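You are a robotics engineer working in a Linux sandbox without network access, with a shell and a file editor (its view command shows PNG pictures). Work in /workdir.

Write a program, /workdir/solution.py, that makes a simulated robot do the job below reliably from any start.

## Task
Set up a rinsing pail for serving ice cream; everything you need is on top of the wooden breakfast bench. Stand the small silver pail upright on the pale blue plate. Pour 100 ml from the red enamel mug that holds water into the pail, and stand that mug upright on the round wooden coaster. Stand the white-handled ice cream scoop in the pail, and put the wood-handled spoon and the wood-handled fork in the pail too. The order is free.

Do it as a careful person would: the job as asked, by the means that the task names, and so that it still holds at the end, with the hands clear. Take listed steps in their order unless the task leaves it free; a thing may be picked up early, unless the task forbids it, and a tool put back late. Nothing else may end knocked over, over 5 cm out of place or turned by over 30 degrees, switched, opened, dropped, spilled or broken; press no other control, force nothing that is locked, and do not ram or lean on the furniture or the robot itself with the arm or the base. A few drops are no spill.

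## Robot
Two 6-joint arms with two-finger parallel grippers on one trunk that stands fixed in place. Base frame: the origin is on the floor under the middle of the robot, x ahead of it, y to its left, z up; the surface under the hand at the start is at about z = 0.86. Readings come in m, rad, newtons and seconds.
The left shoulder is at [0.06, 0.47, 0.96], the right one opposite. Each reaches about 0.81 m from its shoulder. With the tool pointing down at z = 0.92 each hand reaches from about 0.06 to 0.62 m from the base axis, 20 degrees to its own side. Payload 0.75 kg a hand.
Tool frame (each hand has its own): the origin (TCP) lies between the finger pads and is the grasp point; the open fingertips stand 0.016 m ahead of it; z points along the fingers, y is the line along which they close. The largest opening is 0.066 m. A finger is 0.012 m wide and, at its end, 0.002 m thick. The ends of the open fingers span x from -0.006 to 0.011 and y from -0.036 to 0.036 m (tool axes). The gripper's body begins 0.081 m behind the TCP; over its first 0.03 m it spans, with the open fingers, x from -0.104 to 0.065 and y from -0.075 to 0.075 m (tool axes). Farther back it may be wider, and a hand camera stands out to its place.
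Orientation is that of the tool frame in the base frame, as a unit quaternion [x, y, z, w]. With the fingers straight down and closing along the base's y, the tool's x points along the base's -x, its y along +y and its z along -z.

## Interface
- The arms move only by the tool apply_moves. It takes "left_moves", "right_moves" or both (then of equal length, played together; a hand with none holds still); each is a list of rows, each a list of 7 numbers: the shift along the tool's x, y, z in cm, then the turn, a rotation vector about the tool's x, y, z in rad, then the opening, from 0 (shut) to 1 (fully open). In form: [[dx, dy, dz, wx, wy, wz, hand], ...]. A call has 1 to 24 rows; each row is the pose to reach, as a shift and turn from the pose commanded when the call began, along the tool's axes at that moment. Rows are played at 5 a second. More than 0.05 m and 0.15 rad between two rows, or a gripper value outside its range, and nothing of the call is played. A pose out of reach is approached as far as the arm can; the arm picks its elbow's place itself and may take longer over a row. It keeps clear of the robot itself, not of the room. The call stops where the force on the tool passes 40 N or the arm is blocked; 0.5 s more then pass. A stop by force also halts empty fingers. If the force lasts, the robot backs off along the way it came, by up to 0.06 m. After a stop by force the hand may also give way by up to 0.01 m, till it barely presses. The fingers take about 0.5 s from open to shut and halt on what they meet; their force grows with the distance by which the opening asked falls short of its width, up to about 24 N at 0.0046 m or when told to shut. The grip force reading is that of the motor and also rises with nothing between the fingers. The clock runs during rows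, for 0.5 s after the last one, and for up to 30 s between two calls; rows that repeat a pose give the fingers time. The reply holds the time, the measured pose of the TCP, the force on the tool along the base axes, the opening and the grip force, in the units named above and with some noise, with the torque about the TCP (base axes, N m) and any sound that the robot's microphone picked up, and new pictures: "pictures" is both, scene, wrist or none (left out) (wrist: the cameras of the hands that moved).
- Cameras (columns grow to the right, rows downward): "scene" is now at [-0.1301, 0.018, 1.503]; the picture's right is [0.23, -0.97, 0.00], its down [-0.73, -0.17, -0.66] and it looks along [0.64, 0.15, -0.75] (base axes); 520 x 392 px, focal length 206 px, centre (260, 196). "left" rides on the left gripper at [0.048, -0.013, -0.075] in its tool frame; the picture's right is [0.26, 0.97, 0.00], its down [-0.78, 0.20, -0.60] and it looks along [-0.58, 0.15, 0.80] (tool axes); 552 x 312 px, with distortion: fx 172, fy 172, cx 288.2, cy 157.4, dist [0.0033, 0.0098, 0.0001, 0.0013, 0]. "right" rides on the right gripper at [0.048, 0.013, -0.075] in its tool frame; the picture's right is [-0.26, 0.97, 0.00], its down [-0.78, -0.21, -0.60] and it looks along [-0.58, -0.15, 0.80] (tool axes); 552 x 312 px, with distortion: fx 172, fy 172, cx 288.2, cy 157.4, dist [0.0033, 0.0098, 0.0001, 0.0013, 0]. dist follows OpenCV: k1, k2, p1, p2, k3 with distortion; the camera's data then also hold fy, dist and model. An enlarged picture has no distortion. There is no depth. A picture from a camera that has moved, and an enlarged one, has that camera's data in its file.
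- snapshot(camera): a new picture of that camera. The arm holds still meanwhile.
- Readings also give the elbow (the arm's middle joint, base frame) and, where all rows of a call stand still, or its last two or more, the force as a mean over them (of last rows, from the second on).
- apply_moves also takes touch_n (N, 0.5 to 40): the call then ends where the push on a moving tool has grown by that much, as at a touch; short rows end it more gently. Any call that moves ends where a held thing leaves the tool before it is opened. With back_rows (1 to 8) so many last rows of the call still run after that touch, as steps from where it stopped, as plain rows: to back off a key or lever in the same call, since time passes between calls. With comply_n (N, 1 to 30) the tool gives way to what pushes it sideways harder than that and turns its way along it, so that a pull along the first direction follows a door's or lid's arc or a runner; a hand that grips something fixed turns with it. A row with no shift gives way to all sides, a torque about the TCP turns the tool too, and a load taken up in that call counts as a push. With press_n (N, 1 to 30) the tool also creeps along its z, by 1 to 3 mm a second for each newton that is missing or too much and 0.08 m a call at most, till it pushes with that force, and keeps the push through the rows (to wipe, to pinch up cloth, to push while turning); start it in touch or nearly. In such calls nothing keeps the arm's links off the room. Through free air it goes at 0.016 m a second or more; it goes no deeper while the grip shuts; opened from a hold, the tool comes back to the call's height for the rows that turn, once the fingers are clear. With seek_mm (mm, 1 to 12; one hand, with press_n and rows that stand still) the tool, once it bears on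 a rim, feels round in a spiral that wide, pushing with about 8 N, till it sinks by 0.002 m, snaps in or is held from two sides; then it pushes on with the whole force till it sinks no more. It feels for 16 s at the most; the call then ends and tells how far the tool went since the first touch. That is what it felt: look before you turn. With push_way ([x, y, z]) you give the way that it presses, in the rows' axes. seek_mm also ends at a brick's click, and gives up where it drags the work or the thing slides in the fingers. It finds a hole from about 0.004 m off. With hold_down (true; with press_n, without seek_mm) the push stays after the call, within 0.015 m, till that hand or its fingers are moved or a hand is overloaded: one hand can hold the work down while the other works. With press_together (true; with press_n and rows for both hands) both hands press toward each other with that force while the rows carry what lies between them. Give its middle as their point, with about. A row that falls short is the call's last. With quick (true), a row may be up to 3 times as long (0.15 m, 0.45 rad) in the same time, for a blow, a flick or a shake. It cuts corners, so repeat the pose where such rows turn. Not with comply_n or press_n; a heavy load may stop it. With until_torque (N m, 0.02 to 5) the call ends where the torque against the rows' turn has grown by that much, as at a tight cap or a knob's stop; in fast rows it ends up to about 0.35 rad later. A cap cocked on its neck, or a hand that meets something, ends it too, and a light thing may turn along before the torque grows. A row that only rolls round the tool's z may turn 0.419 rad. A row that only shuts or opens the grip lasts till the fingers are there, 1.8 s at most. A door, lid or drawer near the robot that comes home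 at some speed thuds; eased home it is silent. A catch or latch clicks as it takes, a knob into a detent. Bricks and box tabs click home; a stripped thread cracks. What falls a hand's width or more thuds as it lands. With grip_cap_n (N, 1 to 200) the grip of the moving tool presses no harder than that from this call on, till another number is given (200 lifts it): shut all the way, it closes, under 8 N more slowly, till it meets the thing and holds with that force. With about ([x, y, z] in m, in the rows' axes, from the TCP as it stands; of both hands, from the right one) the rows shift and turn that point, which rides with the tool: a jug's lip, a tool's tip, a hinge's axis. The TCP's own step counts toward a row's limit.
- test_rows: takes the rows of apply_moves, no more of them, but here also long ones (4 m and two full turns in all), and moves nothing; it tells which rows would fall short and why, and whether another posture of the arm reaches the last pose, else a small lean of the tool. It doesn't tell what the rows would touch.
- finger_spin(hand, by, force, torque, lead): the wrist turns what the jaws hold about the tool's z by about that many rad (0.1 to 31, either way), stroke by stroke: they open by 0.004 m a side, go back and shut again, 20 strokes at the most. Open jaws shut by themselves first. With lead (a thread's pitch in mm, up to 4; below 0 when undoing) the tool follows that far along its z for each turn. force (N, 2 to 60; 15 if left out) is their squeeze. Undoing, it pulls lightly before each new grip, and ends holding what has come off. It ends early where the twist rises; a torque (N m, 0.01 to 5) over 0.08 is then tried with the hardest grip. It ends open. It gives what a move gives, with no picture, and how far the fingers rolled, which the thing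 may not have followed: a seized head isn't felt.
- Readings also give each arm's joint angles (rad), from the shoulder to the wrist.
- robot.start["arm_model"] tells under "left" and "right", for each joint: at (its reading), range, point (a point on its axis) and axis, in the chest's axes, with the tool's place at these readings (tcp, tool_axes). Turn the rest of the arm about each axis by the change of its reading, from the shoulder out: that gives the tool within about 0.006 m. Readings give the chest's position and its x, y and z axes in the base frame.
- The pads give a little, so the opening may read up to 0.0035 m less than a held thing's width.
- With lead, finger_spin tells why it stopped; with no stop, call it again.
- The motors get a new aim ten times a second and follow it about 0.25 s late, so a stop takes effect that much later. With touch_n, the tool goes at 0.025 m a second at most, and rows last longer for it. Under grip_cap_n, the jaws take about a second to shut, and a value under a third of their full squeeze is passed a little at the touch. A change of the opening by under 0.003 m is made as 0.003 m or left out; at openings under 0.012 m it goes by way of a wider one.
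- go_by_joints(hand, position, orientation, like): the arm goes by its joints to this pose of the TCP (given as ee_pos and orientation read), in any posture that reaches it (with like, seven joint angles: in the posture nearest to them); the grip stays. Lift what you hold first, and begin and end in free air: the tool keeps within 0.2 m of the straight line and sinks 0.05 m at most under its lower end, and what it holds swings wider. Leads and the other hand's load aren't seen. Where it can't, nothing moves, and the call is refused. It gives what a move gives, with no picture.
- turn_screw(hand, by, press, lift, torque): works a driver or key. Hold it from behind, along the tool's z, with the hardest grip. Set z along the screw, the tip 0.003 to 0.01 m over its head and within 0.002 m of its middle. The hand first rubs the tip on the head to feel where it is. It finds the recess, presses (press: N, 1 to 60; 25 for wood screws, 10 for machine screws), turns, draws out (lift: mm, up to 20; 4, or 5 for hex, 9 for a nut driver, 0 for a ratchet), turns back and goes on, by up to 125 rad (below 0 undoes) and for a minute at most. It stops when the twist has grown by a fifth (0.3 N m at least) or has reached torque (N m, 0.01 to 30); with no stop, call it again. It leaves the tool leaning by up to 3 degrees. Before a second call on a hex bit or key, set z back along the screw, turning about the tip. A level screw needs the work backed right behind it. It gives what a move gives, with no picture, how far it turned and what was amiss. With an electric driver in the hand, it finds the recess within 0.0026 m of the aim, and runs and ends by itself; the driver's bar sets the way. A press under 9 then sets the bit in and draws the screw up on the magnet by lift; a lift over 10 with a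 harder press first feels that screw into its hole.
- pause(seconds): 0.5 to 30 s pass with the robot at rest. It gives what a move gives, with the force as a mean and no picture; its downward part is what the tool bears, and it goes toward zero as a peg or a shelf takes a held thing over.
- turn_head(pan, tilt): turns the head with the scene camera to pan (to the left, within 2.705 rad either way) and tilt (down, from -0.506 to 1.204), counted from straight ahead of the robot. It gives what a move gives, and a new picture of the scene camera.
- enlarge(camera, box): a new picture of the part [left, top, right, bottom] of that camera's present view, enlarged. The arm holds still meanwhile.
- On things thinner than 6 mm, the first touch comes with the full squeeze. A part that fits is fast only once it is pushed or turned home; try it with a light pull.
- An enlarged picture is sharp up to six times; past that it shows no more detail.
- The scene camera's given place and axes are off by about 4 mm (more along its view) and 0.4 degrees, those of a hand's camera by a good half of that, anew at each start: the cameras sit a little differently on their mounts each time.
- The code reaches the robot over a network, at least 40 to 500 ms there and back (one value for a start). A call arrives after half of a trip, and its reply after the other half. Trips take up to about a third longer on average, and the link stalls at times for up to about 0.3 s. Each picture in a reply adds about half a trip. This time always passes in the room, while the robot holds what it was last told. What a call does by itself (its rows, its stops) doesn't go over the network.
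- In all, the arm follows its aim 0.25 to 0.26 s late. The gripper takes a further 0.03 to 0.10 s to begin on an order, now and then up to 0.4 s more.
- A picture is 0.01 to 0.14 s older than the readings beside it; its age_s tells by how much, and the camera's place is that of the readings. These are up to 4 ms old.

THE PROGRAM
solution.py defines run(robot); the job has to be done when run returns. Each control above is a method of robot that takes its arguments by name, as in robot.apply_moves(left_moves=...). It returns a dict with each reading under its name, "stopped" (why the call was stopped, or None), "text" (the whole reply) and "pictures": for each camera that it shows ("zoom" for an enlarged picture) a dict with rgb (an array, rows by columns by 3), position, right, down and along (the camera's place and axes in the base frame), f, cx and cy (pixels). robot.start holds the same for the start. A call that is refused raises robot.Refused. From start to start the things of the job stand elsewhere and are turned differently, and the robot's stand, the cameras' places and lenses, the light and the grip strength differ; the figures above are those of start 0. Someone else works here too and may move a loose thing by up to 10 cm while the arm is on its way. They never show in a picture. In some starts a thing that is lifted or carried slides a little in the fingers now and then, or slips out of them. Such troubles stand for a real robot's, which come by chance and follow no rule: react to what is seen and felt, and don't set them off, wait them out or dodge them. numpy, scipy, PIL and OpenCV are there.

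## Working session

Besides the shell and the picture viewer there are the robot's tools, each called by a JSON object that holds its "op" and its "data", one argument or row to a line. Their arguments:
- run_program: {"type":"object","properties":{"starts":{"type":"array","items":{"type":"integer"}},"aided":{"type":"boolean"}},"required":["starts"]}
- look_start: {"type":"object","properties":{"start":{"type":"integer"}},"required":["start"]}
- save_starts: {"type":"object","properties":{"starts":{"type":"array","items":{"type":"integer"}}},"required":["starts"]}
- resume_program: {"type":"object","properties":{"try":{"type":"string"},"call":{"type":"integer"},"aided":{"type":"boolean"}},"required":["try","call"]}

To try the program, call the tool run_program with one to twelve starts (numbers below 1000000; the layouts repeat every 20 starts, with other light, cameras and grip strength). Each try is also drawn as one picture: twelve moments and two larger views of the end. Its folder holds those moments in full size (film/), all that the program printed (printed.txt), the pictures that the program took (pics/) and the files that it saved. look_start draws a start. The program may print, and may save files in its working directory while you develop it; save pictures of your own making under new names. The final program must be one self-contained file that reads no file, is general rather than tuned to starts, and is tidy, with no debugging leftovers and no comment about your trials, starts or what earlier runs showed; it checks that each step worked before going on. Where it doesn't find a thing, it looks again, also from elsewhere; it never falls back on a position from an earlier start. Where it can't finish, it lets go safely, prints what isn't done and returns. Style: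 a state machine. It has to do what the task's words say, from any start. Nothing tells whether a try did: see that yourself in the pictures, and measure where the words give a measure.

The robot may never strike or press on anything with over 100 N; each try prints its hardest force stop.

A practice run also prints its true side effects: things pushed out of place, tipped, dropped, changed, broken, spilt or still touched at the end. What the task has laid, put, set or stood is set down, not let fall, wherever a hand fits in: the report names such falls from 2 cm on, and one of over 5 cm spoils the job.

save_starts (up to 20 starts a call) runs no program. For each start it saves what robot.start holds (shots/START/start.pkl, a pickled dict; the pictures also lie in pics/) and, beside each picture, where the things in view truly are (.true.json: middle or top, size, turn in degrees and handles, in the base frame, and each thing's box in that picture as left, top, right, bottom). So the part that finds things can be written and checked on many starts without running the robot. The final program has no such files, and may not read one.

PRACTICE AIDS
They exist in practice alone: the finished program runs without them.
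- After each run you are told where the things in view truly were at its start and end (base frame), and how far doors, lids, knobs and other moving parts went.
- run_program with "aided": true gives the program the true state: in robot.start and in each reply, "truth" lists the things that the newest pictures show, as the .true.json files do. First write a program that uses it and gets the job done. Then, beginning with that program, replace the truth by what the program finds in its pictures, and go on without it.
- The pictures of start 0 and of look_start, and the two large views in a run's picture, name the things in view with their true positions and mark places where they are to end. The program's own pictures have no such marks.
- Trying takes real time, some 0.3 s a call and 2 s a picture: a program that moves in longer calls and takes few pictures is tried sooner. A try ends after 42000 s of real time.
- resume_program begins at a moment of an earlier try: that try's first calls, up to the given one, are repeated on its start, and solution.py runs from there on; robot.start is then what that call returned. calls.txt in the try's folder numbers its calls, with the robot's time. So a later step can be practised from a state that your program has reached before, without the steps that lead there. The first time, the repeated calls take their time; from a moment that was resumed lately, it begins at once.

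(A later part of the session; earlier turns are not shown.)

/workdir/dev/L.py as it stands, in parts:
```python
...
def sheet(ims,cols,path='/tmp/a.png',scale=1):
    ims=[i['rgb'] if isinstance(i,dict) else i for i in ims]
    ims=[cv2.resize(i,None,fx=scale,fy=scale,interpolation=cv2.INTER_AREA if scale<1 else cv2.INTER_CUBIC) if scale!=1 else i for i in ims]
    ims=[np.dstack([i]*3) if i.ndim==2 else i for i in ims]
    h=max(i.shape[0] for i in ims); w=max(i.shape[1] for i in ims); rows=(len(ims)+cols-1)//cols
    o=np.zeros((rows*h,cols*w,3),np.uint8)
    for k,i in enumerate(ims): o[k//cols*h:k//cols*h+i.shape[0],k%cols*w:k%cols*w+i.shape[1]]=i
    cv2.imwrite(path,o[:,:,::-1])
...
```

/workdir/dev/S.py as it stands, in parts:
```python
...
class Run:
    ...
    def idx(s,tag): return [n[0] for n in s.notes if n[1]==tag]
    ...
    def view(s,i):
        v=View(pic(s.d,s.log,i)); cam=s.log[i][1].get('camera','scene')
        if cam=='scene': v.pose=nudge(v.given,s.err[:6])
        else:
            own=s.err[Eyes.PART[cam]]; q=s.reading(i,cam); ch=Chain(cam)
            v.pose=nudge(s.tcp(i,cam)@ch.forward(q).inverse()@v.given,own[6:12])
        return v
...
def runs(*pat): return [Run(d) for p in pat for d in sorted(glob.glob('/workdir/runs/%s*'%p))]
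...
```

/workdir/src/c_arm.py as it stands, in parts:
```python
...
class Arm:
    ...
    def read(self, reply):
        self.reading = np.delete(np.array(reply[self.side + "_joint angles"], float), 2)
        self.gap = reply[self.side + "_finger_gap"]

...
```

```bash
cd /workdir && cat src/e_find.py src/f_things.py
```

```text
def ramp(value, zero, one):
    return np.clip((value - zero) / (one - zero), 0, 1).astype(np.float32)


class Colours:
    """How much each pixel of a view looks like each material, judged against the bench's wood."""

    def __init__(self, view):
        red, green, blue = np.moveaxis(blur(view.rgb, 0.6) + 4, -1, 0)
        wood = (red > 70) & (red > 1.25 * blue) & (green > 1.1 * blue) & (green > 0.6 * red) & (red < 2.8 * blue)
        if wood.sum() < 200:
            wood = red > 0
        coolness = np.log(blue / red)
        coolness = 1 - coolness / min(-0.3, np.median(coolness[wood]))
        self.light = green / np.median(green[wood])
        self.grey = ramp(coolness, 0.35, 0.7) * ramp(self.light, 0.06, 0.1)
        self.pale = self.grey * ramp(self.light, 0.35, 0.7)
        self.red = ramp(green / red, 0.58, 0.45) * ramp((green - blue) / red, 0.3, 0.2)
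        hue = np.log(green / blue) / np.maximum(np.log(red / blue), 0.1)
        self.brown = (ramp(self.light, 1.2, 0.8) * ramp(coolness, 0.8, 0.5) * ramp(hue, 0.2, 0.3)
                      * ramp(hue - np.median(hue[wood]), 0.0, -0.07))
        self.shade = np.log(blur(view.rgb, 0.6) + 15)
        self.wood = ramp(np.abs(coolness + 0.2), 0.95, 0.8) * ramp(self.light, 0.15, 0.25) * ramp(np.abs(hue - np.median(hue[wood])), 0.25, 0.15)


@functools.lru_cache(maxsize=4)
def colours(view):
    return Colours(view)


def look_up(view, image, points):
    """The values of an image of a view at points in space; 0 outside the picture."""
    pixels = view.project(points)
    values = view.sample(pixels.reshape(len(pixels), -1, 2), image, cv2.BORDER_CONSTANT)
    return values.reshape(pixels.shape[:-1] + image.shape[2:])


def ring_candidates(view, z, radius, area, count=8, step=0.002):
    """Middles of the level circles at height z along which the picture's edges run best."""
    grid = Grid(area[0] - radius, area[1] + radius, area[2] - radius, area[3] + radius, step)
    rgb, valid = grid.plan(view, z)
    shade = np.log(blur(rgb, 0.6) + 15)
    slope = cv2.Sobel(shade, -1, 0, 1) / 8 + 1j * cv2.Sobel(shade, -1, 1, 0) / 8
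    edges = valid * (slope ** 2).sum(-1) / ((np.abs(slope) ** 2).sum(-1) + 0.1 ** 2)
    n = int(radius / step) + 4
    offset = np.arange(-n, n + 1)[:, None] + 1j * np.arange(-n, n + 1) + 1e-9
    band = np.exp(-0.5 * (np.abs(offset) - radius / step) ** 2)
    kernel = band / band.sum() * (offset / np.abs(offset)) ** 2
    score = sum(cv2.filter2D(part(edges).astype(np.float32), -1, part(kernel), borderType=cv2.BORDER_CONSTANT)
                for part in (np.real, np.imag))
    rows, columns = np.nonzero((score == cv2.dilate(score, disc(4))) & (score > 0.12))
    best = np.argsort(-score[rows, columns])[:count]
    return grid.place(rows[best], columns[best], z)


def fit_ring(view, middle, radius, slack=0.005):
    """Refines a level circle on the edges near it. Gives its middle and the share of it that is seen."""
    shade = colours(view).shade
    outward, steps = ring(1.0, 72), np.linspace(-slack, slack, 21)
    for _ in range(3):
        pixels = view.project(middle + outward[:, None] * (radius + steps)[:, None])
        edge = np.linalg.norm(np.gradient(view.sample(pixels, shade), 1000 * steps, axis=1), axis=-1) * view.shows(pixels)
        found = steps[(edge * np.exp(-0.5 * (steps / slack) ** 2)).argmax(1)]
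        clear = edge.max(1) > 0.07
        fit = least_squares(lambda x: (outward[:, :2] @ x[:2] + x[2] - 1000 * found) * clear, np.zeros(3), loss="cauchy")
        middle = middle + np.r_[fit.x[:2], 0] / 1000
    return middle, np.mean(clear & (np.abs(found) < 0.003))


def search(score, guesses, steps):
    """Narrows in on the parameters with the best score(parameters, slack). Gives that score and them."""
    random = np.random.default_rng(0)
    for width in (3, 2.5, 2, 1.5, 1, 0.7, 0.5, 0.3, 0.2, 0):
        scores = score(guesses, 0.0014 + 0.0005 * width)
        order = np.argsort(-scores)[:12]
        best = guesses[order]
        guesses = np.r_[best, np.repeat(best, 20, 0) + width * random.normal(0, steps, (20 * len(best), len(steps)))]
    return scores[order[0]], best[0]


def edge(view, points, across):
    """How clearly, from 0 to 1, the colour differs on the two sides of points."""
    shade = colours(view).shade
    step = look_up(view, shade, points + across) - look_up(view, shade, points - across)
    step = np.linalg.norm(step - 0.6 * step.mean(-1, keepdims=True), axis=-1)
    return step / np.hypot(step, 0.15)


def rings(top, *radii):
    return top + np.concatenate([ring(r) for r in radii])


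def around(point, reach):
    return point[0] - reach, point[0] + reach, point[1] - reach, point[1] + reach


# ---------------------------------------------------------------- the things of the job

class Round:
    """A round thing. Its pose has the origin in the middle of its foot."""

    name, radius, foot_radius, height, hollow = "", 0.0, 0.0, 0.0, False

    def __init__(self):
        self.pose = None
        wall = [(self.radius_at(z), z) for z in np.linspace(0, self.height, int(self.height / 0.007) + 2)]
        face = [(r, 0 if self.hollow else self.height) for r in np.arange(0.005, self.foot_radius, 0.01)]
        self.cloud = np.concatenate([ring(r, int(r / 0.0012), z) for r, z in wall + face])

    @property
    def middle(self):
        return self.pose.map(UP * self.height / 2)

    @property
    def top(self):
        return self.pose.map(UP * self.height)

    def radius_at(self, z):
        return self.foot_radius + (self.radius - self.foot_radius) * z / self.height

    def match(self, view, area, ground):
        """The best match of the thing standing in an area at the height ground(point): its score and pose."""
        best = 0.0, None
        for top in ring_candidates(view, BENCH_Z + self.height + 0.005 * self.hollow, self.radius, area):
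            top = view.at_height(view.project(top), ground(top) + self.height)
            if self.likeness(view, top) > 0.2:
                top, seen = fit_ring(view, top, self.radius)
                score = self.likeness(view, top) * seen
                if score > best[0]:
                    best = score, Pose(top - UP * self.height)
        return best

    def open_to(self, view, pose, points, mouth):
        """Which points the wall does not hide: those over the rim, and those seen through the mouth."""
        eye, points = (pose.inverse().map(p) - self.height * UP for p in (view.pose.p, points))
        crossing = points + (eye - points) * points[..., 2:] / (points[..., 2:] - eye[2])
        return (points[..., 2] > 0) | (apart(crossing, 0) < mouth)

    def rim_grasps(self, sides, pitches, depth, radius):
        """Tool poses that pinch the wall from above, on these sides of the thing."""
        side, pitch, flip = combinations(sides, pitches, (0, math.pi)).T
        slope = (self.radius - self.foot_radius) / self.height
        rim = Pose(R=rot_z(side)) @ Pose([radius, 0, self.height], rot_y(math.pi + slope) @ rot_z(flip + math.pi / 2))
        return (self.pose @ rim @ Pose(depth * UP, rot_y(pitch))).backed(FINGERTIP)


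class Plate(Round):
    name, radius, foot_radius, height, enough = "plate", 0.1, 0.1, 0.013, 0.3

    def likeness(self, view, top):
        c = colours(view)
        inside, outside = (look_up(view, c.pale * ramp(c.light, 0.6, 0.9), rings(top, r)) for r in (0.093, 0.107))
        return ramp(np.mean(inside * (1 - outside)), 0.15, 0.45)


class Coaster(Round):
    name, radius, foot_radius, height, enough = "coaster", 0.0415, 0.046, 0.009, 0.3

    def likeness(self, view, top):
        c, face = colours(view), rings(top, 0.01, 0.02, 0.028, 0.035)
        light, bark = look_up(view, c.light, face) + 1e-3, look_up(view, c.light, rings(top, 0.043))
        even = np.mean(np.abs(light / np.median(light) - 1) < 0.08)
        return (ramp(even, 0.5, 0.85) * ramp(np.median(bark) / np.median(light), 0.85, 0.7)
                * ramp(np.median(light), 0.8, 1.0) * ramp(look_up(view, c.grey, face).mean(), 1.0, 0.8))


class Pail(Round):
    name, radius, foot_radius, height, enough = "pail", 0.066, 0.051, 0.1, 0.3
    hollow, floor, opening, wall = True, 0.006, 0.036, 0.004

    def likeness(self, view, top):
        c, inside = colours(view), rings(top, 0.02, 0.035, 0.045, 0.055)
        light = look_up(view, c.light, inside)
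        return (ramp(look_up(view, c.grey, inside).mean(), 0.3, 0.55) * ramp(np.mean(light < 0.62), 0.08, 0.25)
                * ramp(light.std(), 0.04, 0.08))

    def grasps(self):
        return self.rim_grasps(all_round(16), (-0.5, -0.25, 0, 0.25, 0.5), 0.028, 0.0645)


class Mug(Round):
    """Its x axis points to the handle."""

    name, radius, foot_radius, height, enough = "mug", 0.036, 0.036, 0.075, 0.3
    hollow, bore, floor, opening, wall = True, 0.0325, 0.005, 0.03, 0.0035
    handle = np.array([[0.036 + 0.034 * math.sin(a), 0, 0.04 + 0.021 * math.cos(a)] for a in np.linspace(0.2, 2.9, 16)])

    def __init__(self):
        super().__init__()
        self.cloud = np.r_[self.cloud, self.handle + (0.005, 0, 0)]

    def likeness(self, view, top):
        c, front = colours(view), heading(bearing(view.pose.p - top) + np.linspace(-1.1, 1.1, 9))
        outside = top + self.radius * front[:, None] - np.outer((0.015, 0.035, 0.055), UP)
        inside = top - self.bore * front[:, None] - np.outer((0.008, 0.014), UP)
        red = max(look_up(view, c.red, wall).mean() for wall in (outside, inside))
        return ramp(red, 0.3, 0.7) * ramp(look_up(view, c.red, rings(top, self.radius)).mean(), 0.6, 0.35)

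    def match(self, view, area, ground):
        score, pose = super().match(view, area, ground)
        if pose is None:
            return score, pose
        turned = pose @ Pose(R=rot_z(all_round(72)))
        handles = turned.map(self.handle)
        beside = 1 - look_up(view, silhouette(view, pose.map(self.cloud[:-len(self.handle)])), handles)
        return score, turned[((look_up(view, colours(view).red, handles) - 0.5) * beside).sum(1).argmax()]

    def fit_bead(self, view, pose, tilt=0.0):
        """Refines a pose on the metal bead along the rim, letting it tilt in such steps. Gives score and pose."""
        red = colours(view).red

        def moved(guess):
            return pose.turned(rot(np.insert(guess[..., 3:], 2, 0, -1)), pose.map(self.height * UP)).shifted(guess[..., :3])

        def score(guesses, slack):
            bead = moved(guesses).map(ring(self.radius, 60, self.height))
            across = unit(np.cross(np.roll(bead, 1, 1) - np.roll(bead, -1, 1), bead - view.pose.p))
            sides = [(bead + 0.0019 * side * across, (slack - 0.0008) * side * across) for side in (-1, 1)]
            return sum(edge(view, at, step) * (1 - look_up(view, red, at - step)) for at, step in sides).mean(1) / 2

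        best, guess = search(score, np.zeros((1, 5)), (0.0007, 0.0007, 0.06 * tilt, tilt, tilt))
        return best, moved(guess)

    def water(self, view, pose):
        """The millilitres in the mug, from the water line on its far wall, or None if that is not seen."""
        levels = np.arange(0.003, self.height - 0.009, 0.0002)
        far = bearing(-pose.inverse().map(view.pose.p)) + np.linspace(-0.9, 0.9, 41)
        foot = pose.map(self.bore * heading(far))
        line = foot + np.multiply.outer(levels[:, None] - (foot - pose.p)[:, 2] / pose.R[2, 2], pose.R[:, 2])
        redness = look_up(view, colours(view).shade, line) @ (1, -0.3, -0.7)
        shown = self.open_to(view, pose, line, self.bore)
        step = (np.clip(redness[8:] - redness[:-8], -0.6, 0.6) * shown[:-8]).sum(1) / (shown[:-8].sum(1) + 4)
        if step.max() < 0.12:
            return None
        near = np.clip(step - 0.6 * step.max(), 0, None) * (np.abs(np.arange(len(step)) - step.argmax()) < 10)
        return 1e6 * math.pi * self.bore ** 2 * (np.average(levels[4:-4], weights=near) - self.floor)

    def tilt_keeping(self, millilitres):
        """The tilt at which just that much stays in the mug."""
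        tilts, across = np.linspace(0.05, 1.55, 200), np.linspace(-1, 1, 201)
        depth = np.maximum(self.height - self.floor - np.outer(np.tan(tilts), self.bore * (1 + across)), 0)
        kept = 1e6 * math.pi * self.bore ** 2 * np.average(depth, axis=1, weights=np.sqrt(1 - across ** 2))
        return np.interp(-millilitres, -kept, tilts)

    def grasps(self):
        return self.rim_grasps(np.radians([-90, -70, 70, 90]), [0], 0.022, 0.0343)


class Utensil:
    """A long thing. Its pose has the origin at the handle's end and x toward the working end."""

    def __init__(self, name, sections, parts, wooden, holds, enough):
        self.name, self.wooden, self.holds, self.enough = name, wooden, holds, enough
        self.pose, self.hollow = None, False
        self.sections = np.array(sections) / 1000
        self.length, self.height = self.sections[-1, 0], self.sections[:, 2].max()
        self.wall = 2 * self.section(holds[0])[0]
        self.opening = self.wall + 0.024
        self.along = np.arange(0.003, self.length - 0.002, 0.004)
        self.wide, self.thick, rise = self.section(self.along)
        self.spine = np.c_[self.along, 0 * rise, rise]
        self.part = np.searchsorted(parts, self.along)
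        self.ends = np.outer([0, self.length] + [parts[0]] * wooden, [1, 0, 0])
        self.cloud = np.concatenate([self.spine + np.c_[0 * rise, y * self.wide, z * self.thick] for y, z, _ in ring(1, 8)])

    @property
    def middle(self):
        return self.pose.map([self.length / 2, 0, 0])

    def section(self, along):
        """Half the width, half the thickness and the rise of the middle, that far from the handle's end."""
        return [np.interp(along, self.sections[:, 0], column) for column in (self.sections[:, 1:] / (2, 2, 1)).T]

    def score(self, view, poses, slack, shown=lambda points: points[..., 2] > 0):
        """How well colours and outline match the picture where shown(points), for a batch of poses."""
        c, (x, y, z) = colours(view), poses.R.transpose(2, 0, 1)[:, :, None]
        spine, ends = poses.map(self.spine), poses.map(self.ends)
        across = unit(np.cross(x, spine - view.pose.p))
        half = across * np.hypot(self.wide * (across * y).sum(-1), self.thick * (across * z).sum(-1))[..., None]

        def colour(points):
            brown = self.wooden & (self.part == 0)
            return np.where(brown, look_up(view, c.brown, points), look_up(view, c.pale, points))

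        fit = sum(edge(view, spine + side * half, slack * across)
                  * (0.4 + 0.6 * colour(spine + side * (half - slack * across))) for side in (-1, 1)) / 2
        fit *= 0.3 + 0.7 * np.maximum(colour(spine - 0.3 * half), colour(spine + 0.3 * half))
        weights = (shown(spine) & view.shows(view.project(spine))) * (self.part == np.arange(3)[:, None, None])
        mean = (fit * weights).sum((0, 2)) / (weights.sum((0, 2)) + 1)
        worst = (((fit * weights).sum(2) + mean) / (weights.sum(2) + 1)).min(0)
        return (0.6 * mean + 0.4 * worst) * (0.8 + 0.2 * np.where(shown(ends), edge(view, ends, slack * x), 0.6).mean(1))

    def match(self, view, area, ground):
        """The best match of the thing lying flat in an area: its score and pose."""
        c, grid, z = colours(view), Grid(*area, 0.003), BENCH_Z + self.height / 2
        pale = look_up(view, c.pale, grid.points(z))
        seeds = (pale > 0.5) & (blur(pale, 1) - blur(pale, 6) > 0.2) & (np.add(*np.indices(pale.shape)) % 2 == 0)
        necks, angles = grid.place(*np.nonzero(seeds), z), all_round(120)
        if not len(necks):
            return 0.0, None
        neck = self.along[self.part == 1].mean()
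        rough = sum(look_up(view, c.brown if self.wooden and not part else c.pale, necks[:, None] + ring(along - neck, 120))
                    for along, part in zip(self.along[2::4], self.part[2::4]))
        i, j = np.unravel_index(np.argsort(-rough, axis=None)[:3000], rough.shape)

        def lying(guess):
            return Pose(guess * LEVEL + z * UP, rot_z(guess[..., 2])) @ Pose([-neck, 0, 0])

        score, best = search(lambda guesses, slack: self.score(view, lying(guesses), slack),
                             np.c_[necks[i, :2], angles[j]], (0.001, 0.001, 0.012))
        return score, lying(best)

    def grasps(self):
        """Tool poses that pinch the handle from above, with the fingertips just over the bench."""
        hold, pitch, flip = combinations(self.holds, (-0.75, -0.5, -0.25, 0, 0.25, 0.5, 0.75), (0, math.pi)).T
        tips = np.c_[hold, 0 * hold, -0.4 * self.height + 0.006 * np.abs(np.sin(pitch))]
        return (self.pose @ Pose(tips, rot_y(math.pi + pitch) @ rot_z(flip))).backed(FINGERTIP)

    def leaning(self, pail, stance, air=0.0):
        """Poses with the working end on the pail's floor; stance: its x and y, the side leant to, the roll."""
        x, y, side, roll = stance.T
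        head = self.length - 0.8 * self.height
        foot = np.c_[x, y, np.full(len(x), pail.floor + 0.7 * self.height)]
        rest = (pail.radius - 0.6 * self.height - air) * heading(side) + pail.height * UP
        down = unit(foot - rest)
        return pail.pose @ Pose(foot, rot_z(bearing(down)) @ rot_y(-np.arcsin(down[:, 2])) @ rot_x(roll)) @ Pose([-head, 0, 0])


def make_utensils():
    handle = [(0, 14, 8, 0), (79, 14, 8, 0), (81, 9, 2, 0)]
    scoop = [(0, 10, 10, 0), (8, 21, 21, 0), (30, 25, 25, 0), (70, 26, 26, 0), (115, 15, 15, 0), (142, 16, 16, 0),
             (148, 34, 16, 7), (166, 48, 22, 6), (184, 34, 16, 7), (190, 10, 4, 11)]
    bowl = [(128, 9, 2, 0), (132, 24, 4, 1), (139, 36, 6, 1), (148, 41, 8, 1), (158, 36, 6, 1), (165, 24, 4, 1), (169, 6, 2, 1)]
    tines = [(129, 9, 2, 0), (131, 23, 2, 0), (190, 23, 2, 0)]
    return [Utensil("scoop", scoop, (0.08, 0.142), wooden=False, holds=(0.035, 0.05), enough=0.46),
            Utensil("spoon", handle + bowl, (0.08, 0.128), wooden=True, holds=(0.018, 0.03), enough=0.6),
            Utensil("fork", handle + tines, (0.08, 0.13), wooden=True, holds=(0.022, 0.04), enough=0.6)]
```

```bash
cd /workdir && cat src/g_plan.py src/h_job.py; for f in exp/common.py exp/aid.py exp/inj.py exp/p1.py dev/S.py dev/inject.py dev/mk.sh dev/L.py; do echo "#### $f"; cat $f; done
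```

```text
# ---------------------------------------------------------------- planning

def box(low, high):
    points = combinations(*(np.linspace(a, b, round((b - a) / 0.018) + 1) for a, b in zip(low, high)))
    return points[((points == low) | (points == high)).any(1)]


@functools.lru_cache(maxsize=None)
def hand_cloud(gap):
    """Points on fingers, rail, body and camera mounts, in the tool's frame."""
    fingers = [(x * (0.006 + min(0.014, (0.2 + 0.1 * x) * back)), side * (gap / 2 + y * min(0.032, 0.002 + 0.55 * back)),
                FINGERTIP - back)
               for back, x, y, side in combinations(np.arange(0, 0.1, 0.008), (-1, 0, 1), (0, 1), (-1, 1))]
    return np.r_[fingers, box((-0.035, -0.075, -0.11), (0.035, 0.075, -0.081)),
                 box((-0.035, -0.04, -0.23), (0.035, 0.04, -0.12)), box((-0.104, -0.025, -0.15), (-0.045, 0.025, -0.095)),
                 box((0.04, -0.035, -0.13), (0.07, 0.035, -0.068))]


class Space:
    """What is in the way of a hand and its load."""

    def __init__(self, things, back):
        self.tree = cKDTree(np.concatenate([thing.pose.map(thing.cloud) for thing in things] + [np.zeros((1, 3))]))
        self.back = back

    def clearance(self, points):
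        """How near points come to a thing of the job, up to 4 cm."""
        return np.minimum(self.tree.query(points, distance_upper_bound=0.04)[0], 0.04).min(-1)

    def intrusion(self, points):
        """How deep points reach among the other things, which stand behind those of the job."""
        return np.clip(np.minimum(points[..., 0] - self.back, BENCH_Z + 0.11 - points[..., 2]), 0, None).max(-1)

    def cost(self, points, least=0.003):
        clearance = self.clearance(points)
        return np.where(clearance < least, np.inf, 0.008 / (clearance + 1e-6)) + 30 * self.intrusion(points)


def strain(arm, *poses):
    """The cost of taking poses one after the other: high near the arm's limits, endless beyond them."""
    joints = np.array([arm.chain.inverse(pose) for pose in poses])
    room = np.min([arm.chain.room(q) for q in joints], 0)
    smooth = np.abs(np.diff(joints, axis=0)).max((0, -1)) < 0.9
    return np.where((room > 0.06) & smooth, 0.15 / np.clip(room, 0.06, 0.5), np.inf)


def turning(arm, start, end, limit):
    most = np.abs(arm.chain.inverse(end) - arm.chain.inverse(start)).max(-1)
    return np.where(most < limit, 0.15 * most, np.inf)


def cheapest(rough, extra):
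    """The least of rough[i] + extra(i) and its index; extra is never negative, and asked for only where needed."""
    best = np.inf, None
    for i in np.argsort(rough)[:200]:
        if rough[i] >= best[0]:
            break
        best = min(best, (rough[i] + extra(i), i), key=lambda pair: pair[0])
    return best


class Errand:
    """Taking a thing to a goal: which arm does it, how it holds the thing, and where it lets go."""

    HOVER = 0.065

    def __init__(self, thing, goal, world):
        self.thing, self.goal, self.world = thing, goal, world
        self.arm = self.hold = None
        self.rise = 0.024 if thing.hollow else 0.125 if goal else 0.04
        self.limit = 2.7 if thing.hollow else np.inf

    @property
    def grasp(self):
        return self.thing.pose @ self.hold.inverse()

    def hover(self, tool):
        return tool.backed(self.HOVER) if self.thing.hollow else tool.shifted(self.HOVER * UP)

    def places(self):
        """The poses in which the thing may be left, and their costs."""
        thing, goal = self.thing, self.goal
        if thing.hollow:
            poses, costs = Pose(goal.top, rot_z(all_round(24))), 0.0
        elif goal:
            feet = np.r_[ring(0.02, 8), ring(0, 1)]
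            stances = [(x, y, side, roll) for x, y, _ in feet for side in all_round(18) for roll in all_round(12)]
            poses = thing.leaning(goal, np.array(stances), 0.01).shifted(0.002 * UP)
            costs = 1.5 * np.maximum(0, np.arcsin(-poses.R[:, 2, 0]) - 0.9)
        else:
            x, y, yaw = combinations(np.linspace(self.world.front + 0.06, self.world.back - 0.1, 4),
                                     np.linspace(-0.06, 0.06, 5), all_round(16)).T
            poses = Pose(np.c_[x, y, 0 * x + BENCH_Z], rot_z(yaw)) @ Pose([-thing.holds[0], 0, thing.height / 2])
            costs = np.where(poses.map([[thing.length, 0, 0]])[:, 0, 0] > self.world.front, 0.0, np.inf)
        space = self.world.space(thing, goal if thing.hollow else None)
        costs += space.cost(np.concatenate([poses.shifted(z * UP).map(thing.cloud[::5]) for z in np.arange(0, self.rise, 0.025)], 1))
        return poses[np.isfinite(costs)], costs[np.isfinite(costs)]

    def best_release(self, arm, hold, start, places, costs, space):
        tools = places @ hold.inverse()
        costs = (costs + strain(arm, tools.shifted(self.rise * UP), tools, tools.backed(0.05))
                 + turning(arm, start, tools, self.limit))
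        cost, i = cheapest(costs, lambda j: space.cost(tools[j].map(hand_cloud(self.thing.opening)), 0.006))
        return cost, None if i is None else tools[i]

    def release(self):
        """The tool's pose for letting go of the thing as it is held now."""
        tool = self.best_release(self.arm, self.hold, self.arm.pose, *self.places(), self.world.space(self.thing))[1]
        if tool is None:
            raise Setback("no way to set the %s down" % self.thing.name)
        return tool

    def plan(self, arms, whim):
        """Chooses arm and hold, the more at random the greater whim is. Gives their cost."""
        thing, space, places = self.thing, self.world.space(self.thing), self.places()
        grasps = thing.grasps()
        holds = grasps.inverse() @ thing.pose
        near = space.cost(grasps.map(hand_cloud(thing.opening)))
        costs = np.concatenate([near + strain(arm, self.hover(grasps), grasps, grasps.shifted(0.04 * UP)) for arm in arms])
        choices = list(itertools.product(arms, range(len(near))))

        def rest(k):
            arm, i = choices[k]
            return self.best_release(arm, holds[i], grasps[i], *places, space)[0]

        cost, k = cheapest(costs + whim * np.random.random(len(costs)), rest) if len(places[1]) else (np.inf, None)
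        if k is not None:
            self.arm, self.hold = choices[k][0], holds[choices[k][1]]
        return cost


class Pour:
    """Tilting the held mug over the pail, about the lip that lies opposite the fingers."""

    TILTS = np.linspace(0, 1.55, 12)
    SETBACK, HEIGHT = 0.014, 0.038

    def __init__(self, errand, pail):
        self.errand, self.mug, self.pail = errand, errand.thing, pail
        arm, sides = errand.arm, all_round(24)
        tools = [self.tool(np.full(len(sides), tilt), sides) for tilt in self.TILTS]
        costs = strain(arm, *tools) + turning(arm, arm.pose, tools[0], errand.limit)
        if not np.isfinite(costs.min()):
            raise Setback("no way to tilt the mug over the pail")
        self.side = sides[costs.argmin()]

    def tool(self, tilt, side):
        hand, height = self.errand.hold.inverse(), np.interp(tilt, (0.0, 0.6), (0.065, self.HEIGHT))
        middle = Pose(self.pail.top - self.SETBACK * heading(side) + np.multiply.outer(height, UP), rot_z(side) @ rot_y(tilt))
        return middle @ Pose(-UP * self.mug.height / 2, rot_z(math.pi - bearing(hand.p))) @ hand

    def tilt(self, start, end, turn):
        arm = self.errand.arm
        arm.follow(lambda t: arm.solve(self.tool(start + t * (end - start), self.side)), turn=turn)


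# ---------------------------------------------------------------- the job

class World:
    """Where the things were last seen."""

    AREA = (0.12, 0.64, -0.6, 0.8)

    def __init__(self):
        self.plate, self.coaster, self.pail, self.mug = Plate(), Coaster(), Pail(), Mug()
        self.utensils = make_utensils()
        self.things = [self.plate, self.coaster, self.pail, self.mug] + self.utensils
        self.front = self.back = 0.0

    def ground(self, point):
        mats = [mat for mat in (self.plate, self.coaster) if mat.pose and apart(point, mat.top) < mat.radius]
        return max([BENCH_Z] + [mat.top[2] for mat in mats])

    def space(self, *left_out):
        return Space([thing for thing in self.things if thing.pose and thing not in left_out], self.back)

    def locate(self, thing, view, area=AREA):
        score, pose = thing.match(view, area, self.ground if thing.hollow else lambda point: BENCH_Z)
        if score >= thing.enough:
            thing.pose = pose
        return score >= thing.enough

    def inside(self, utensil):
        return utensil.pose is not None and utensil.pose.R[2, 0] < -0.2


class Job:
    """The state machine: each state is a method that returns the next one."""

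    def __init__(self, robot):
        self.robot = robot
        self.arms = Arm(robot, "left"), Arm(robot, "right")
        self.eyes, self.world = Eyes(robot, self.arms), World()
        self.errand, self.setbacks = None, collections.Counter()
        self.filling, self.poured = None, 0.0

    def run(self):
        state = self.prepare
        while state:
            state = state()

    def prepare(self):
        for arm in self.arms:
            arm.jump(arm.PARK)
        self.eyes.turn_head(*self.eyes.HEAD)
        self.eyes.bench = self.eyes.survey()
        for arm in self.arms:
            for posture in self.eyes.POSTURES:
                arm.swing(posture)
                self.eyes.calibrate(arm)
            arm.jump(arm.PARK)
        return self.inspect

    def inspect(self):
        world = self.world
        self.eyes.bench = view = self.eyes.survey()
        for thing in world.things:
            if not world.locate(thing, view):
                print("not seen:", thing.name)
        world.back = max([world.back] + [thing.pose.map(thing.cloud)[:, 0].max() + 0.015 for thing in world.things])
        world.front = min(thing.middle[0] for thing in world.things) - 0.03
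        return self.choose

    def choose(self):
        world = self.world
        todo = [(world.pail, world.plate)] if apart(world.pail.top, world.plate.top) > 0.03 else []
        todo += [(world.mug, world.coaster)] if apart(world.mug.top, world.coaster.top) > 0.012 else []
        todo += [(utensil, world.pail) for utensil in world.utensils if not world.inside(utensil)]
        if not todo:
            return None
        self.errand = Errand(*todo[0], world)
        if self.errand.thing is world.mug:
            view = self.eyes.close_up(world.mug.top, 2400)
            world.mug.pose = world.mug.fit_bead(view, world.mug.pose)[1]
            self.filling = world.mug.water(view, world.mug.pose)
        print("plan", self.errand.thing.name, self.errand.plan(self.arms, 0), self.filling)
        return self.approach

    def travel(self, arm, target, load=np.zeros((0, 3)), left_out=None):
        space, start, end = self.world.space(left_out), arm.joints, arm.solve(target)
        cloud = np.r_[hand_cloud(0.04), load]
        for arch in np.arange(0, 0.8, 0.1):
            points = arm.chain.forward(arched(start, end, arch, np.linspace(0, 1, 40))).map(cloud)
            free = np.minimum(space.clearance(points), points[..., 2].min(1) - BENCH_Z) - space.intrusion(points + (0.03, 0, -0.03))
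            if np.all(free >= np.minimum(0.03, np.minimum(free[0] + np.linspace(0, 0.2, 40), free[-1] + np.linspace(0.2, 0, 40)) - 0.004)):
                break
        arm.swing(end, arch)

    def approach(self):
        errand = self.errand
        arm, thing = errand.arm, errand.thing
        arm.opening = thing.opening / arm.MAX_GAP
        self.travel(arm, errand.hover(errand.grasp))
        self.eyes.calibrate(arm)
        self.eyes.close_up(thing.middle, 1000)
        return self.take

    def take(self):
        errand = self.errand
        arm, thing, grasp = errand.arm, errand.thing, errand.grasp
        arm.line(errand.hover(grasp).toward(grasp, 0.35), speed=0.06)
        arm.settle(errand.hover(grasp).toward(grasp, 0.35))
        if thing.height < 0.015:
            arm.line(grasp.shifted(0.006 * UP), speed=0.05)
            print("landed", arm.land(grasp, 0.013), arm.pose.p - grasp.p)
        else:
            arm.line(grasp, speed=0.05)
        self.eyes.hand_view(arm)
        arm.grip(thing.wall + 0.009)
        arm.grip(0, 3)
        if arm.gap < thing.wall - 0.004 or arm.gap < 0.0015:
            raise Setback("missed")
        errand.hold = arm.pose.inverse() @ thing.pose.shifted(grasp.R[:, 1] * (grasp.R[:, 1] @ (arm.pose.p - grasp.p)))
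        arm.loaded = thing.hollow
        arm.line(arm.pose.shifted(0.025 * UP), speed=0.05)
        self.eyes.hand_view(arm)
        self.eyes.close_up(thing.middle + 0.025 * UP, 1000)
        return self.pour if thing is self.world.mug else self.carry

    def bear(self, target):
        errand = self.errand
        arm, thing, hold = errand.arm, errand.thing, errand.hold
        space, start, end = self.world.space(thing), arm.pose @ hold, target @ hold
        for z in max(start.p[2], end.p[2]) + np.arange(0, 0.13, 0.005):
            first, last = (pose.shifted((z - pose.p[2]) * UP) for pose in (start, end))
            free = space.clearance(first.toward(last, np.linspace(0, 1, 20)).map(thing.cloud))
            if free.min() > 0.018:
                break
        arm.line(first @ hold.inverse(), hold, speed=0.07)
        arm.line(last @ hold.inverse(), hold, speed=0.08, turn=0.4)
        arm.line(target, speed=0.06)
        arm.settle(target)

    def gauge(self):
        errand, mug = self.errand, self.world.mug
        arm = errand.arm
        arm.wait(1.0)
        view = self.eyes.hand_view(arm, (arm.pose @ errand.hold).map(0.07 * UP), 330)
        score, pose = mug.fit_bead(view, arm.pose @ errand.hold, 0.012)
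        print("bead %.2f" % score, pose.p - (arm.pose @ errand.hold).p, np.degrees(pose.R[:2, 2]), mug.water(view, pose))
        return mug.water(view, pose)

    def pour(self):
        errand, mug = self.errand, self.world.mug
        self.gauge()
        pour = Pour(errand, self.world.pail)
        self.bear(pour.tool(0.0, pour.side))
        self.eyes.close_up(self.world.pail.top, 1000)
        self.gauge()
        first, last = mug.tilt_keeping(self.filling) - 0.1, mug.tilt_keeping(self.filling - WANTED_ML)
        print("tilt", np.degrees([pour.side, first, last]))
        pour.tilt(0, first, 0.25)
        pour.tilt(first, last, 0.12)
        errand.arm.wait(3)
        self.eyes.close_up(self.world.pail.top, 1000)
        pour.tilt(last, 0, 0.3)
        self.gauge()
        return self.carry

    def carry(self):
        errand = self.errand
        arm, thing = errand.arm, errand.thing
        release = errand.release()
        over = release.shifted(errand.rise * UP)
        if thing.hollow:
            self.bear(over)
        else:
            arm.line(arm.pose.shifted(0.03 * UP), speed=0.07)
            self.travel(arm, over, errand.hold.map(thing.cloud), thing)
            arm.settle(over)
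        self.eyes.hand_view(arm)
        self.eyes.close_up((arm.pose @ errand.hold).map(thing.cloud).mean(0) - 0.03 * UP, 900)
        if thing.hollow:
            arm.line(release.shifted(0.008 * UP), speed=0.04)
            print("landed", arm.land(release, 0.02), arm.pose.p - release.p)
        else:
            arm.line(release, speed=0.05)
            print("lowered", arm.pose.p - release.p)
            self.eyes.close_up(self.world.pail.top, 900)
        arm.grip(thing.wall + 0.009)
        arm.grip(thing.opening)
        arm.loaded = False
        thing.pose = release @ errand.hold
        arm.line(arm.pose.backed(0.05), speed=0.06)
        self.travel(arm, arm.chain.forward(arm.PARK + (0.1, 0, 0, 0, 0, 0)))
        arm.jump(arm.PARK)
        self.eyes.close_up(self.world.pail.top, 1300)
        return self.inspect
#### exp/common.py
import pickle, time, traceback
class Rec:
    def __init__(s, robot):
        s.r=robot; s.start=robot.start; s.Refused=robot.Refused; s.log=[('start',{},s.strip(robot.start))]; s.notes=[]
    def strip(s,r):
        d={k:v for k,v in r.items() if k!='pictures'}
        d['pictures']={c:{a:b for a,b in p.items() if a!='rgb'} for c,p in r.get('pictures',{}).items()}
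        return d
    def __getattr__(s,n):
        f=getattr(s.r,n)
        def g(**k):
            try: r=f(**k)
            except s.Refused as e:
                s.log.append((n,k,{'refused':str(e),'pictures':{}})); raise
            s.log.append((n,k,s.strip(r))); return r
        return g
    def note(s,*a): s.notes.append((len(s.log)-1,)+a)
def run(robot):
    np.set_printoptions(precision=4,suppress=True,linewidth=200)
    rec=Rec(robot)
    try: main(rec)
    except Exception: print(traceback.format_exc())
    finally: pickle.dump((rec.log,rec.notes),open('log.pkl','wb'))
#### exp/aid.py
NAMES={'pail':'ice pail','plate':'dessert plate','mug':'enamel camping mug','coaster':'birch coaster','scoop':'ice cream scoop','spoon':'wood-handled spoon','fork':'wood-handled fork'}
def main(robot):
    job=Job(robot)
    def hook(name):
        f=getattr(job,name)
        def g(*a,**k):
            e=job.errand
            robot.note('state',name,dict(errors=job.eyes.errors.copy(),poses={t.name:(t.pose.p,t.pose.R) for t in job.world.things if t.pose},thing=e and e.thing.name,arm=e and e.arm and e.arm.side,hold=e and e.hold and (e.hold.p,e.hold.R)))
            return f(*a,**k)
        g.__name__=name
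        setattr(job,name,g)
    for n,f in list(vars(Job).items()):
        if callable(f) and n not in('run','__init__'): hook(n)
    try: job.run()
    finally: robot.note('errors',job.eyes.errors.copy())
#### exp/inj.py

def inject(job):
    e=job.eyes; e.errors=np.array([-0.0012433092949861414, -0.001145911320458365, -0.00315526296038359, 0.002169089477201223, -0.00290683995927242, 0.001844334472768469, 0.015179190167531305, 0.0034963057471512444, -0.0002453373709499726, -0.043288510475045595, 0.014529644830364438, 0.027250640763169902, -0.001655297021680029, 0.0026352533770861654, 0.004621740767468473, -0.0020946008431920707, -0.002054227344118189, -0.001469103248089724, -0.0004804044108666819, -0.0008633613783405985, 0.00017208168723030444, 0.0020917254092051134, -0.00316935010083166, -9.71795131721609e-05, -0.00044748653901675276, 0.011028429263192797, -0.0003198948718263611, 0.0006543775562387379, 0.017083370597754576, 0.08128507698758256, -0.0013652447276399089, -0.0009901154442635085, 0.0037588674766010346, -0.0012052825907359365, 0.000291563087050366, 0.0008588752248123614, 0.0003989760610031719, 0.0005247355542294877, 0.00026543721393064196, -0.002846596006633115, -0.009976410295383088, -3.1922483498429588e-06])
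    for each in job.arms:
        each.offsets, _, mount = e.errors[e.PART[each.side]].reshape(3, 6); each.chain = Chain(each.side, mount)
    P={'plate': [[0.38537689169884365, 0.15097372357044708, 0.86], [[1.0, 0.0, 0.0], [0.0, 1.0, 0.0], [0.0, 0.0, 1.0]]], 'coaster': [[0.4176052286812754, 0.47906694320706295, 0.86], [[1.0, 0.0, 0.0], [0.0, 1.0, 0.0], [0.0, 0.0, 1.0]]], 'pail': [[0.3958156722417143, 0.15296936981029347, 0.873], [[1.0, 0.0, 0.0], [0.0, 1.0, 0.0], [0.0, 0.0, 1.0]]], 'mug': [[0.41577455433685495, 0.3352269776215196, 0.86], [[0.17364817766693041, -0.9848077530122079, 0.0], [0.9848077530122079, 0.17364817766693041, 0.0], [0.0, 0.0, 0.9999999999999999]]], 'scoop': [[0.3226513900618318, 0.5408970724377383, 0.873], [[-0.37722356825335335, 0.9261222271137907, 0.0], [-0.9261222271137907, -0.37722356825335335, 0.0], [0.0, 0.0, 1.0]]], 'spoon': [[0.36703122808545824, -0.11098524121969444, 0.864], [[-0.8844118302905847, -0.46670731132269405, 0.0], [0.46670731132269405, -0.8844118302905847, 0.0], [0.0, 0.0, 1.0]]], 'fork': [[0.4214124207791315, -0.22970316411760003, 0.864], [[-0.9752914895997314, -0.2209219552564592, 0.0], [0.2209219552564592, -0.9752914895997314, 0.0], [0.0, 0.0, 1.0]]]}
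    for t in job.world.things: t.pose=Pose(*P[t.name])
    th={t.name:t for t in job.world.things}; name='mug'
    job.errand=Errand(th[name],th[{'pail':'plate','mug':'coaster'}.get(name,'pail')],job.world)
    job.errand.arm=arm=[a for a in job.arms if a.side=='left'][0]; job.errand.hold=Pose(*[[0.0010310176994551279, -0.034368799403502154, 0.06811690076128407], [[-0.9391173131972297, 0.3435455586462944, -0.00592631315588463], [0.34354588919398293, 0.9391353650206601, 0.0009940751615509786], [0.005907120375589895, -0.0011024073279485807, -0.999981945150487]]])
    job.world.back=0.515; arm.opening=0.0; arm.loaded=th[name].hollow
    arm.jump(arm.solve(arm.pose.shifted(0.02*UP))); e.turn_head(*e.HEAD)
    job.robot.note('errors',e.errors.copy())
#### exp/p1.py
RATE=0.35
def main(robot):
    job=Job(robot); inject(job); eyes=job.eyes; arm=job.errand.arm; pail=job.world.pail; mug=job.world.mug; hold=job.errand.hold
    pour=Pour(job.errand,pail); home=pour.tool(0.0,pour.side)
    def measure():
        arm.wait(1.5); eyes.hand_view(arm,(arm.pose@hold).map(0.075*UP)+0.012*arm.pose.R[:,0],330); robot.note('H')
        arm.line(home.shifted([-0.16,-0.08,0]),speed=0.07); arm.line(home.shifted([-0.17,-0.09,-0.08]),speed=0.07); arm.wait(2.5)
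        eyes.close_up((arm.pose@hold).map(0.07*UP),2000); robot.note('S')
        arm.line(home.shifted([-0.16,-0.08,0]),speed=0.07); arm.line(home.shifted([0,0.12,0]),speed=0.07)
        eyes.close_up(pail.pose.p+0.075*UP,2000); robot.note('P')
        arm.line(home,speed=0.07); arm.settle(home)
    arm.line(arm.pose.shifted(0.1*UP),speed=0.07); arm.swing(arm.solve(home),speed=0.08); measure()
    first=np.radians(37)
    for last in np.radians([52,60,67,72,76,80]):
        pour.tilt(0,first,0.3); pour.tilt(first,last,RATE); arm.wait(2)
        eyes.hand_view(arm); robot.note('T')
        pour.tilt(last,0,0.4); measure(); first=last-0.1
#### dev/S.py
import sys; sys.path.insert(0,'/workdir/dev')
from L import *
import time
for _f in sorted(glob.glob('/workdir/src/*.py')): exec(compile(open(_f).read(),_f,'exec'))
NAMES={'pail':'ice pail','plate':'dessert plate','mug':'enamel camping mug','coaster':'birch coaster','scoop':'ice cream scoop','spoon':'wood-handled spoon','fork':'wood-handled fork'}
class Run:
    def __init__(s,d):
        s.d=d=rundir(d); s.log,s.notes=load(d); s.name=os.path.basename(d)
        e=[n[2] for n in s.notes if n[1]=='errors']; s.err=e[-1] if e else np.zeros(42)
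        s.nt=4
        if len(s.err)==30: s.err=np.r_[s.err[:18],[0]*6,s.err[18:],[0]*6]; s.nt=5
        lay=int(d.split('start')[1].split('_')[0])%20
        T={o['name']:o for o in json.load(open('/workdir/shots/%d/pics/000_scene.true.json'%lay))['things']}
        s.T={k:T[v] for k,v in NAMES.items()}
    def idx(s,tag): return [n[0] for n in s.notes if n[1]==tag]
    def reading(s,i,side):
        while side+'_ee_pos' not in s.log[i][2]: i-=1
        return np.delete(np.array(s.log[i][2][side+'_joint angles']),2)
    def tcp(s,i,side):
        return Chain(side,s.err[Eyes.PART[side]][12:]).forward(s.reading(i,side)+s.err[Eyes.PART[side]][:6])
    def view(s,i):
        v=View(pic(s.d,s.log,i)); cam=s.log[i][1].get('camera','scene')
        if cam=='scene': v.pose=nudge(v.given,s.err[:6])
        else:
            own=s.err[Eyes.PART[cam]]; q=s.reading(i,cam); ch=Chain(cam)
            v.pose=nudge(s.tcp(i,cam)@ch.forward(q).inverse()@v.given,own[6:12])
        return v
    def survey(s,k=0):
        if s.idx('mosaic'): return stitch([s.view(j) for j in s.idx('mosaic')])
        i=s.idx('survey')[k]; return stitch([s.view(j) for j in range(i-s.nt+1,i+1)])
    def truth(s,i):
        T={o['name']:o for o in s.log[i][2].get('truth',[])}; return {k:T[v] for k,v in NAMES.items() if v in T}
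def runs(*pat): return [Run(d) for p in pat for d in sorted(glob.glob('/workdir/runs/%s*'%p))]
def circ(c,r,n=48):
    a=np.linspace(0,2*np.pi,n,endpoint=False); return np.asarray(c)+r*np.c_[np.cos(a),np.sin(a),0*a]
def dots(img,pix,col=(0,255,0),k=1):
    for u,v in (np.asarray(pix).reshape(-1,2)+0.5)*k-0.5:
        if 0<=u<img.shape[1]-1 and 0<=v<img.shape[0]-1: cv2.circle(img,(int(round(u*8)),int(round(v*8))),7,col,-1,cv2.LINE_AA,3)
    return img
class Replay:
    class Refused(Exception): pass
    class Over(BaseException): pass
    def __init__(s,r): s.run=r; s.i=0; s.start=s.reply(0)
    def reply(s,i):
        d=dict(s.run.log[i][2])
        if 'refused' in d: raise s.Refused(d['refused'])
        d['pictures']={c:pic(s.run.d,s.run.log,i,c) for c in d['pictures']}; return d
    def note(s,*a): pass
    def __getattr__(s,n):
        def g(**k):
            s.i+=1
            if s.i>=len(s.run.log) or s.run.log[s.i][0]!=n: raise s.Over('call %d: %s'%(s.i,n))
            return s.reply(s.i)
        return g
def wrap(a): return (a+math.pi)%(2*math.pi)-math.pi
def _states(s,name=None): return [(n[0],n[2],n[3]) for n in s.notes if n[1]=='state' and name in(None,n[2])]
def _state_at(s,i): return [x for x in s.states() if x[0]<i][-1]
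def _pics(s): return [i for i,e in enumerate(s.log) if e[2]['pictures'] and i>0]
Run.states=_states; Run.state_at=_state_at; Run.pics=_pics
def labelled(r,i):
    im=r.view(i).rgb.copy(); st=r.state_at(i); cv2.putText(im,'%d %s %s'%(i,st[1],st[2]['thing']),(25,20),0,0.55,(0,255,0),1,cv2.LINE_AA); return im
#### dev/inject.py
# usage: inject.py RUNPAT STATE K -> exp/inj.py (state at that note)
exec(open('/workdir/dev/S.py').read())
r=runs(sys.argv[1])[0]; i,name,d=r.states(sys.argv[2])[int(sys.argv[3])]
L=lambda x:[np.asarray(a).tolist() for a in x]
open('/workdir/exp/inj.py','w').write('''
def inject(job):
    e=job.eyes; e.errors=np.array(%r)
    for each in job.arms:
        each.offsets, _, mount = e.errors[e.PART[each.side]].reshape(3, 6); each.chain = Chain(each.side, mount)
    P=%r
    for t in job.world.things: t.pose=Pose(*P[t.name])
    th={t.name:t for t in job.world.things}; name=%r
    job.errand=Errand(th[name],th[{'pail':'plate','mug':'coaster'}.get(name,'pail')],job.world)
    job.errand.arm=arm=[a for a in job.arms if a.side==%r][0]; job.errand.hold=Pose(*%r)
    job.world.back=0.515; arm.opening=0.0; arm.loaded=th[name].hollow
    arm.jump(arm.solve(arm.pose.shifted(0.02*UP))); e.turn_head(*e.HEAD)
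    job.robot.note('errors',e.errors.copy())
'''%(d['errors'].tolist(),{k:L(v) for k,v in d['poses'].items()},d['thing'],d['arm'],L(d['hold'])))
print('resume at call',i)
#### dev/mk.sh
#!/bin/bash
# usage: mk.sh files...  -> solution.py
cd /workdir; cat "$@" > solution.py; python3 -m py_compile solution.py
#### dev/L.py
import pickle,glob,cv2,numpy as np,os,json
def rundir(n):
    return sorted(glob.glob('/workdir/runs/%03d_*'%n))[0] if isinstance(n,int) else n
def load(n):
    log,notes=pickle.load(open(rundir(n)+'/log.pkl','rb'))
    nums=sorted({int(os.path.basename(f).split('_')[0]) for f in glob.glob(rundir(n)+'/pics/*.png')})
    have=[e for e in log if e[2]['pictures']]
    for e,k in zip(have[::-1],nums[::-1]): e[2]['picno']=k
    return log,notes
def pic(n,log,i,cam=None):
    ps=log[i][2]['pictures']; cam=cam or list(ps)[0]
    p=dict(ps[cam]); p['rgb']=cv2.imread('%s/pics/%03d_%s.png'%(rundir(n),log[i][2]['picno'],cam))[:,:,::-1].copy(); return p
def sheet(ims,cols,path='/tmp/a.png',scale=1):
    ims=[i['rgb'] if isinstance(i,dict) else i for i in ims]
    ims=[cv2.resize(i,None,fx=scale,fy=scale,interpolation=cv2.INTER_AREA if scale<1 else cv2.INTER_CUBIC) if scale!=1 else i for i in ims]
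    ims=[np.dstack([i]*3) if i.ndim==2 else i for i in ims]
    h=max(i.shape[0] for i in ims); w=max(i.shape[1] for i in ims); rows=(len(ims)+cols-1)//cols
    o=np.zeros((rows*h,cols*w,3),np.uint8)
    for k,i in enumerate(ims): o[k//cols*h:k//cols*h+i.shape[0],k%cols*w:k%cols*w+i.shape[1]]=i
    cv2.imwrite(path,o[:,:,::-1])
np.set_printoptions(precision=4,suppress=True,linewidth=200)
if os.path.exists('/tmp/a.png'): os.remove('/tmp/a.png')
```

```bash
cd /workdir && ls runs; ls runs/013*/; cat runs/013*/printed.txt | tail -30; cat > /tmp/t.py <<'E'
exec(open('/workdir/dev/S.py').read())
r=runs('013')[0]
print(r.notes[:3])
for tag in 'HSPT': print(tag,r.idx(tag))
i=r.idx('S')[0]
print(r.log[i][2].get('truth'))
ims=[r.view(i).rgb for i in r.idx('S')]+[np.zeros((10,10,3),np.uint8)]+[r.view(i).rgb for i in r.idx('P')]
sheet(ims,4,scale=0.9)
E
python3 /tmp/t.py | cut -c1-2500
```

```text
002_start0
003_start1
004_start2
004_start3
004_start4
005_start0
005_start5
005_start6
005_start7
005_start8
005_start9
006_start0
007_start0
008_start0
009_start0
010_start0
011_start0
012_start0
013_start0
calls.txt
film
film.png
log.pkl
pics
printed.txt
solution.py
[(2, 'errors', array([-0.0012, -0.0011, -0.0032,  0.0022, -0.0029,  0.0018,  0.0152,  0.0035, -0.0002, -0.0433,  0.0145,  0.0273, -0.0017,  0.0026,  0.0046, -0.0021, -0.0021, -0.0015, -0.0005, -0.0009,  0.0002,
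        0.0021, -0.0032, -0.0001, -0.0004,  0.011 , -0.0003,  0.0007,  0.0171,  0.0813, -0.0014, -0.001 ,  0.0038, -0.0012,  0.0003,  0.0009,  0.0004,  0.0005,  0.0003, -0.0028, -0.01  , -0.    ])), (8, 'H'), (12, 'S')]
H [8, 26, 44, 62, 80, 98, 116]
S [12, 30, 48, 66, 84, 102, 120]
P [15, 33, 51, 69, 87, 105, 123]
T [21, 39, 57, 75, 93, 111]
[{'name': 'ice pail', 'centre': [0.398, 0.151, 0.923], 'size': [0.136, 0.129, 0.1], 'yaw': 84.0, 'tilt': 0, 'foot_top_z': [0.873, 0.973]}, {'name': 'dessert plate', 'centre': [0.39, 0.15, 0.866], 'size': [0.2, 0.2, 0.013], 'yaw': 90.0, 'tilt': 0, 'foot_top_z': [0.86, 0.873]}, {'name': 'enamel camping mug', 'centre': [0.253, 0.058, 0.958], 'size': [0.111, 0.072, 0.075], 'yaw': -41.0, 'tilt': 0, 'foot_top_z': [0.92, 0.996], 'handles': [[0.29, 0.026, 0.961]]}, {'name': 'birch coaster', 'centre': [0.424, 0.48, 0.864], 'size': [0.092, 0.092, 0.009], 'yaw': 97.0, 'tilt': 0, 'foot_top_z': [0.86, 0.869]}, {'name': 'ice cream scoop', 'centre': [0.29, 0.451, 0.873], 'size': [0.19, 0.048, 0.026], 'yaw': -113.0, 'tilt': 0, 'foot_top_z': [0.86, 0.886], 'handles': [[0.307, 0.49, 0.873]]}, {'name': 'wood-handled spoon', 'centre': [0.294, -0.073, 0.864], 'size': [0.041, 0.169, 0.009], 'yaw': 62.0, 'tilt': 0, 'foot_top_z': [0.86, 0.869]}, {'name': 'wood-handled fork', 'centre': [0.33, -0.209, 0.864], 'size': [0.024, 0.19, 0.009], 'yaw': 77.0, 'tilt': 0, 'foot_top_z': [0.86, 0.869]}, {'name': 'stoneware mug', 'centre': [0.561, 0.025, 0.905], 'size': [0.115, 0.076, 0.09], 'yaw': -120.0, 'tilt': 0, 'foot_top_z': [0.86, 0.95], 'handles': [[0.535, -0.02, 0.908]]}, {'name': 'halved orange', 'centre': [0.558, 0.205, 0.892], 'size': [0.076, 0.076, 0.036], 'yaw': 170.0, 'tilt': 0, 'foot_top_z': [0.874, 0.91]}, {'name': 'coffee bean jar', 'centre': [0.57, -0.1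, 0.903], 'size': [0.076, 0.072, 0.085], 'yaw': -90.0, 'tilt': 0, 'foot_top_z': [0.86, 0.945]}, {'name': 'halved orange', 'centre': [0.558, 0.295, 0.892], 'size': [0.076, 0.076, 0.036], 'yaw': -150.0, 'tilt': 0, 'foot_top_z': [0.874, 0.91]}, {'name': 'small cutting board', 'centre': [0.6, 0.25, 0.867], 'size': [0.2, 0.18, 0.014], 'yaw': 90.0, 'tilt': 0, 'foot_top_z': [0.86, 0.874]}, {'name': 'halved orange', 'centre': [0.643, 0.205, 0.892], 'size': [0.076, 0.076, 0.036], 'yaw': 90.0, 'tilt': 0, 'foot_top_z': [0.874, 0.91]}, {'name': 'halved orange', 'centre': [0.643, 0.295, 0.892], 'size': [0.076, 0.076, 0.036], 'yaw': 130.0, 'tilt': 0, 'foot_top_z': [0.874, 0.91]}, {'name': 'ground coffee jar', 'centre': [0.57, -0.23, 0.903], 'size': [0.076, 0.072, 0.085], 'yaw': -90.0, 'tilt': 0, 'foot_top_z': [0.86, 0.945]}]
```

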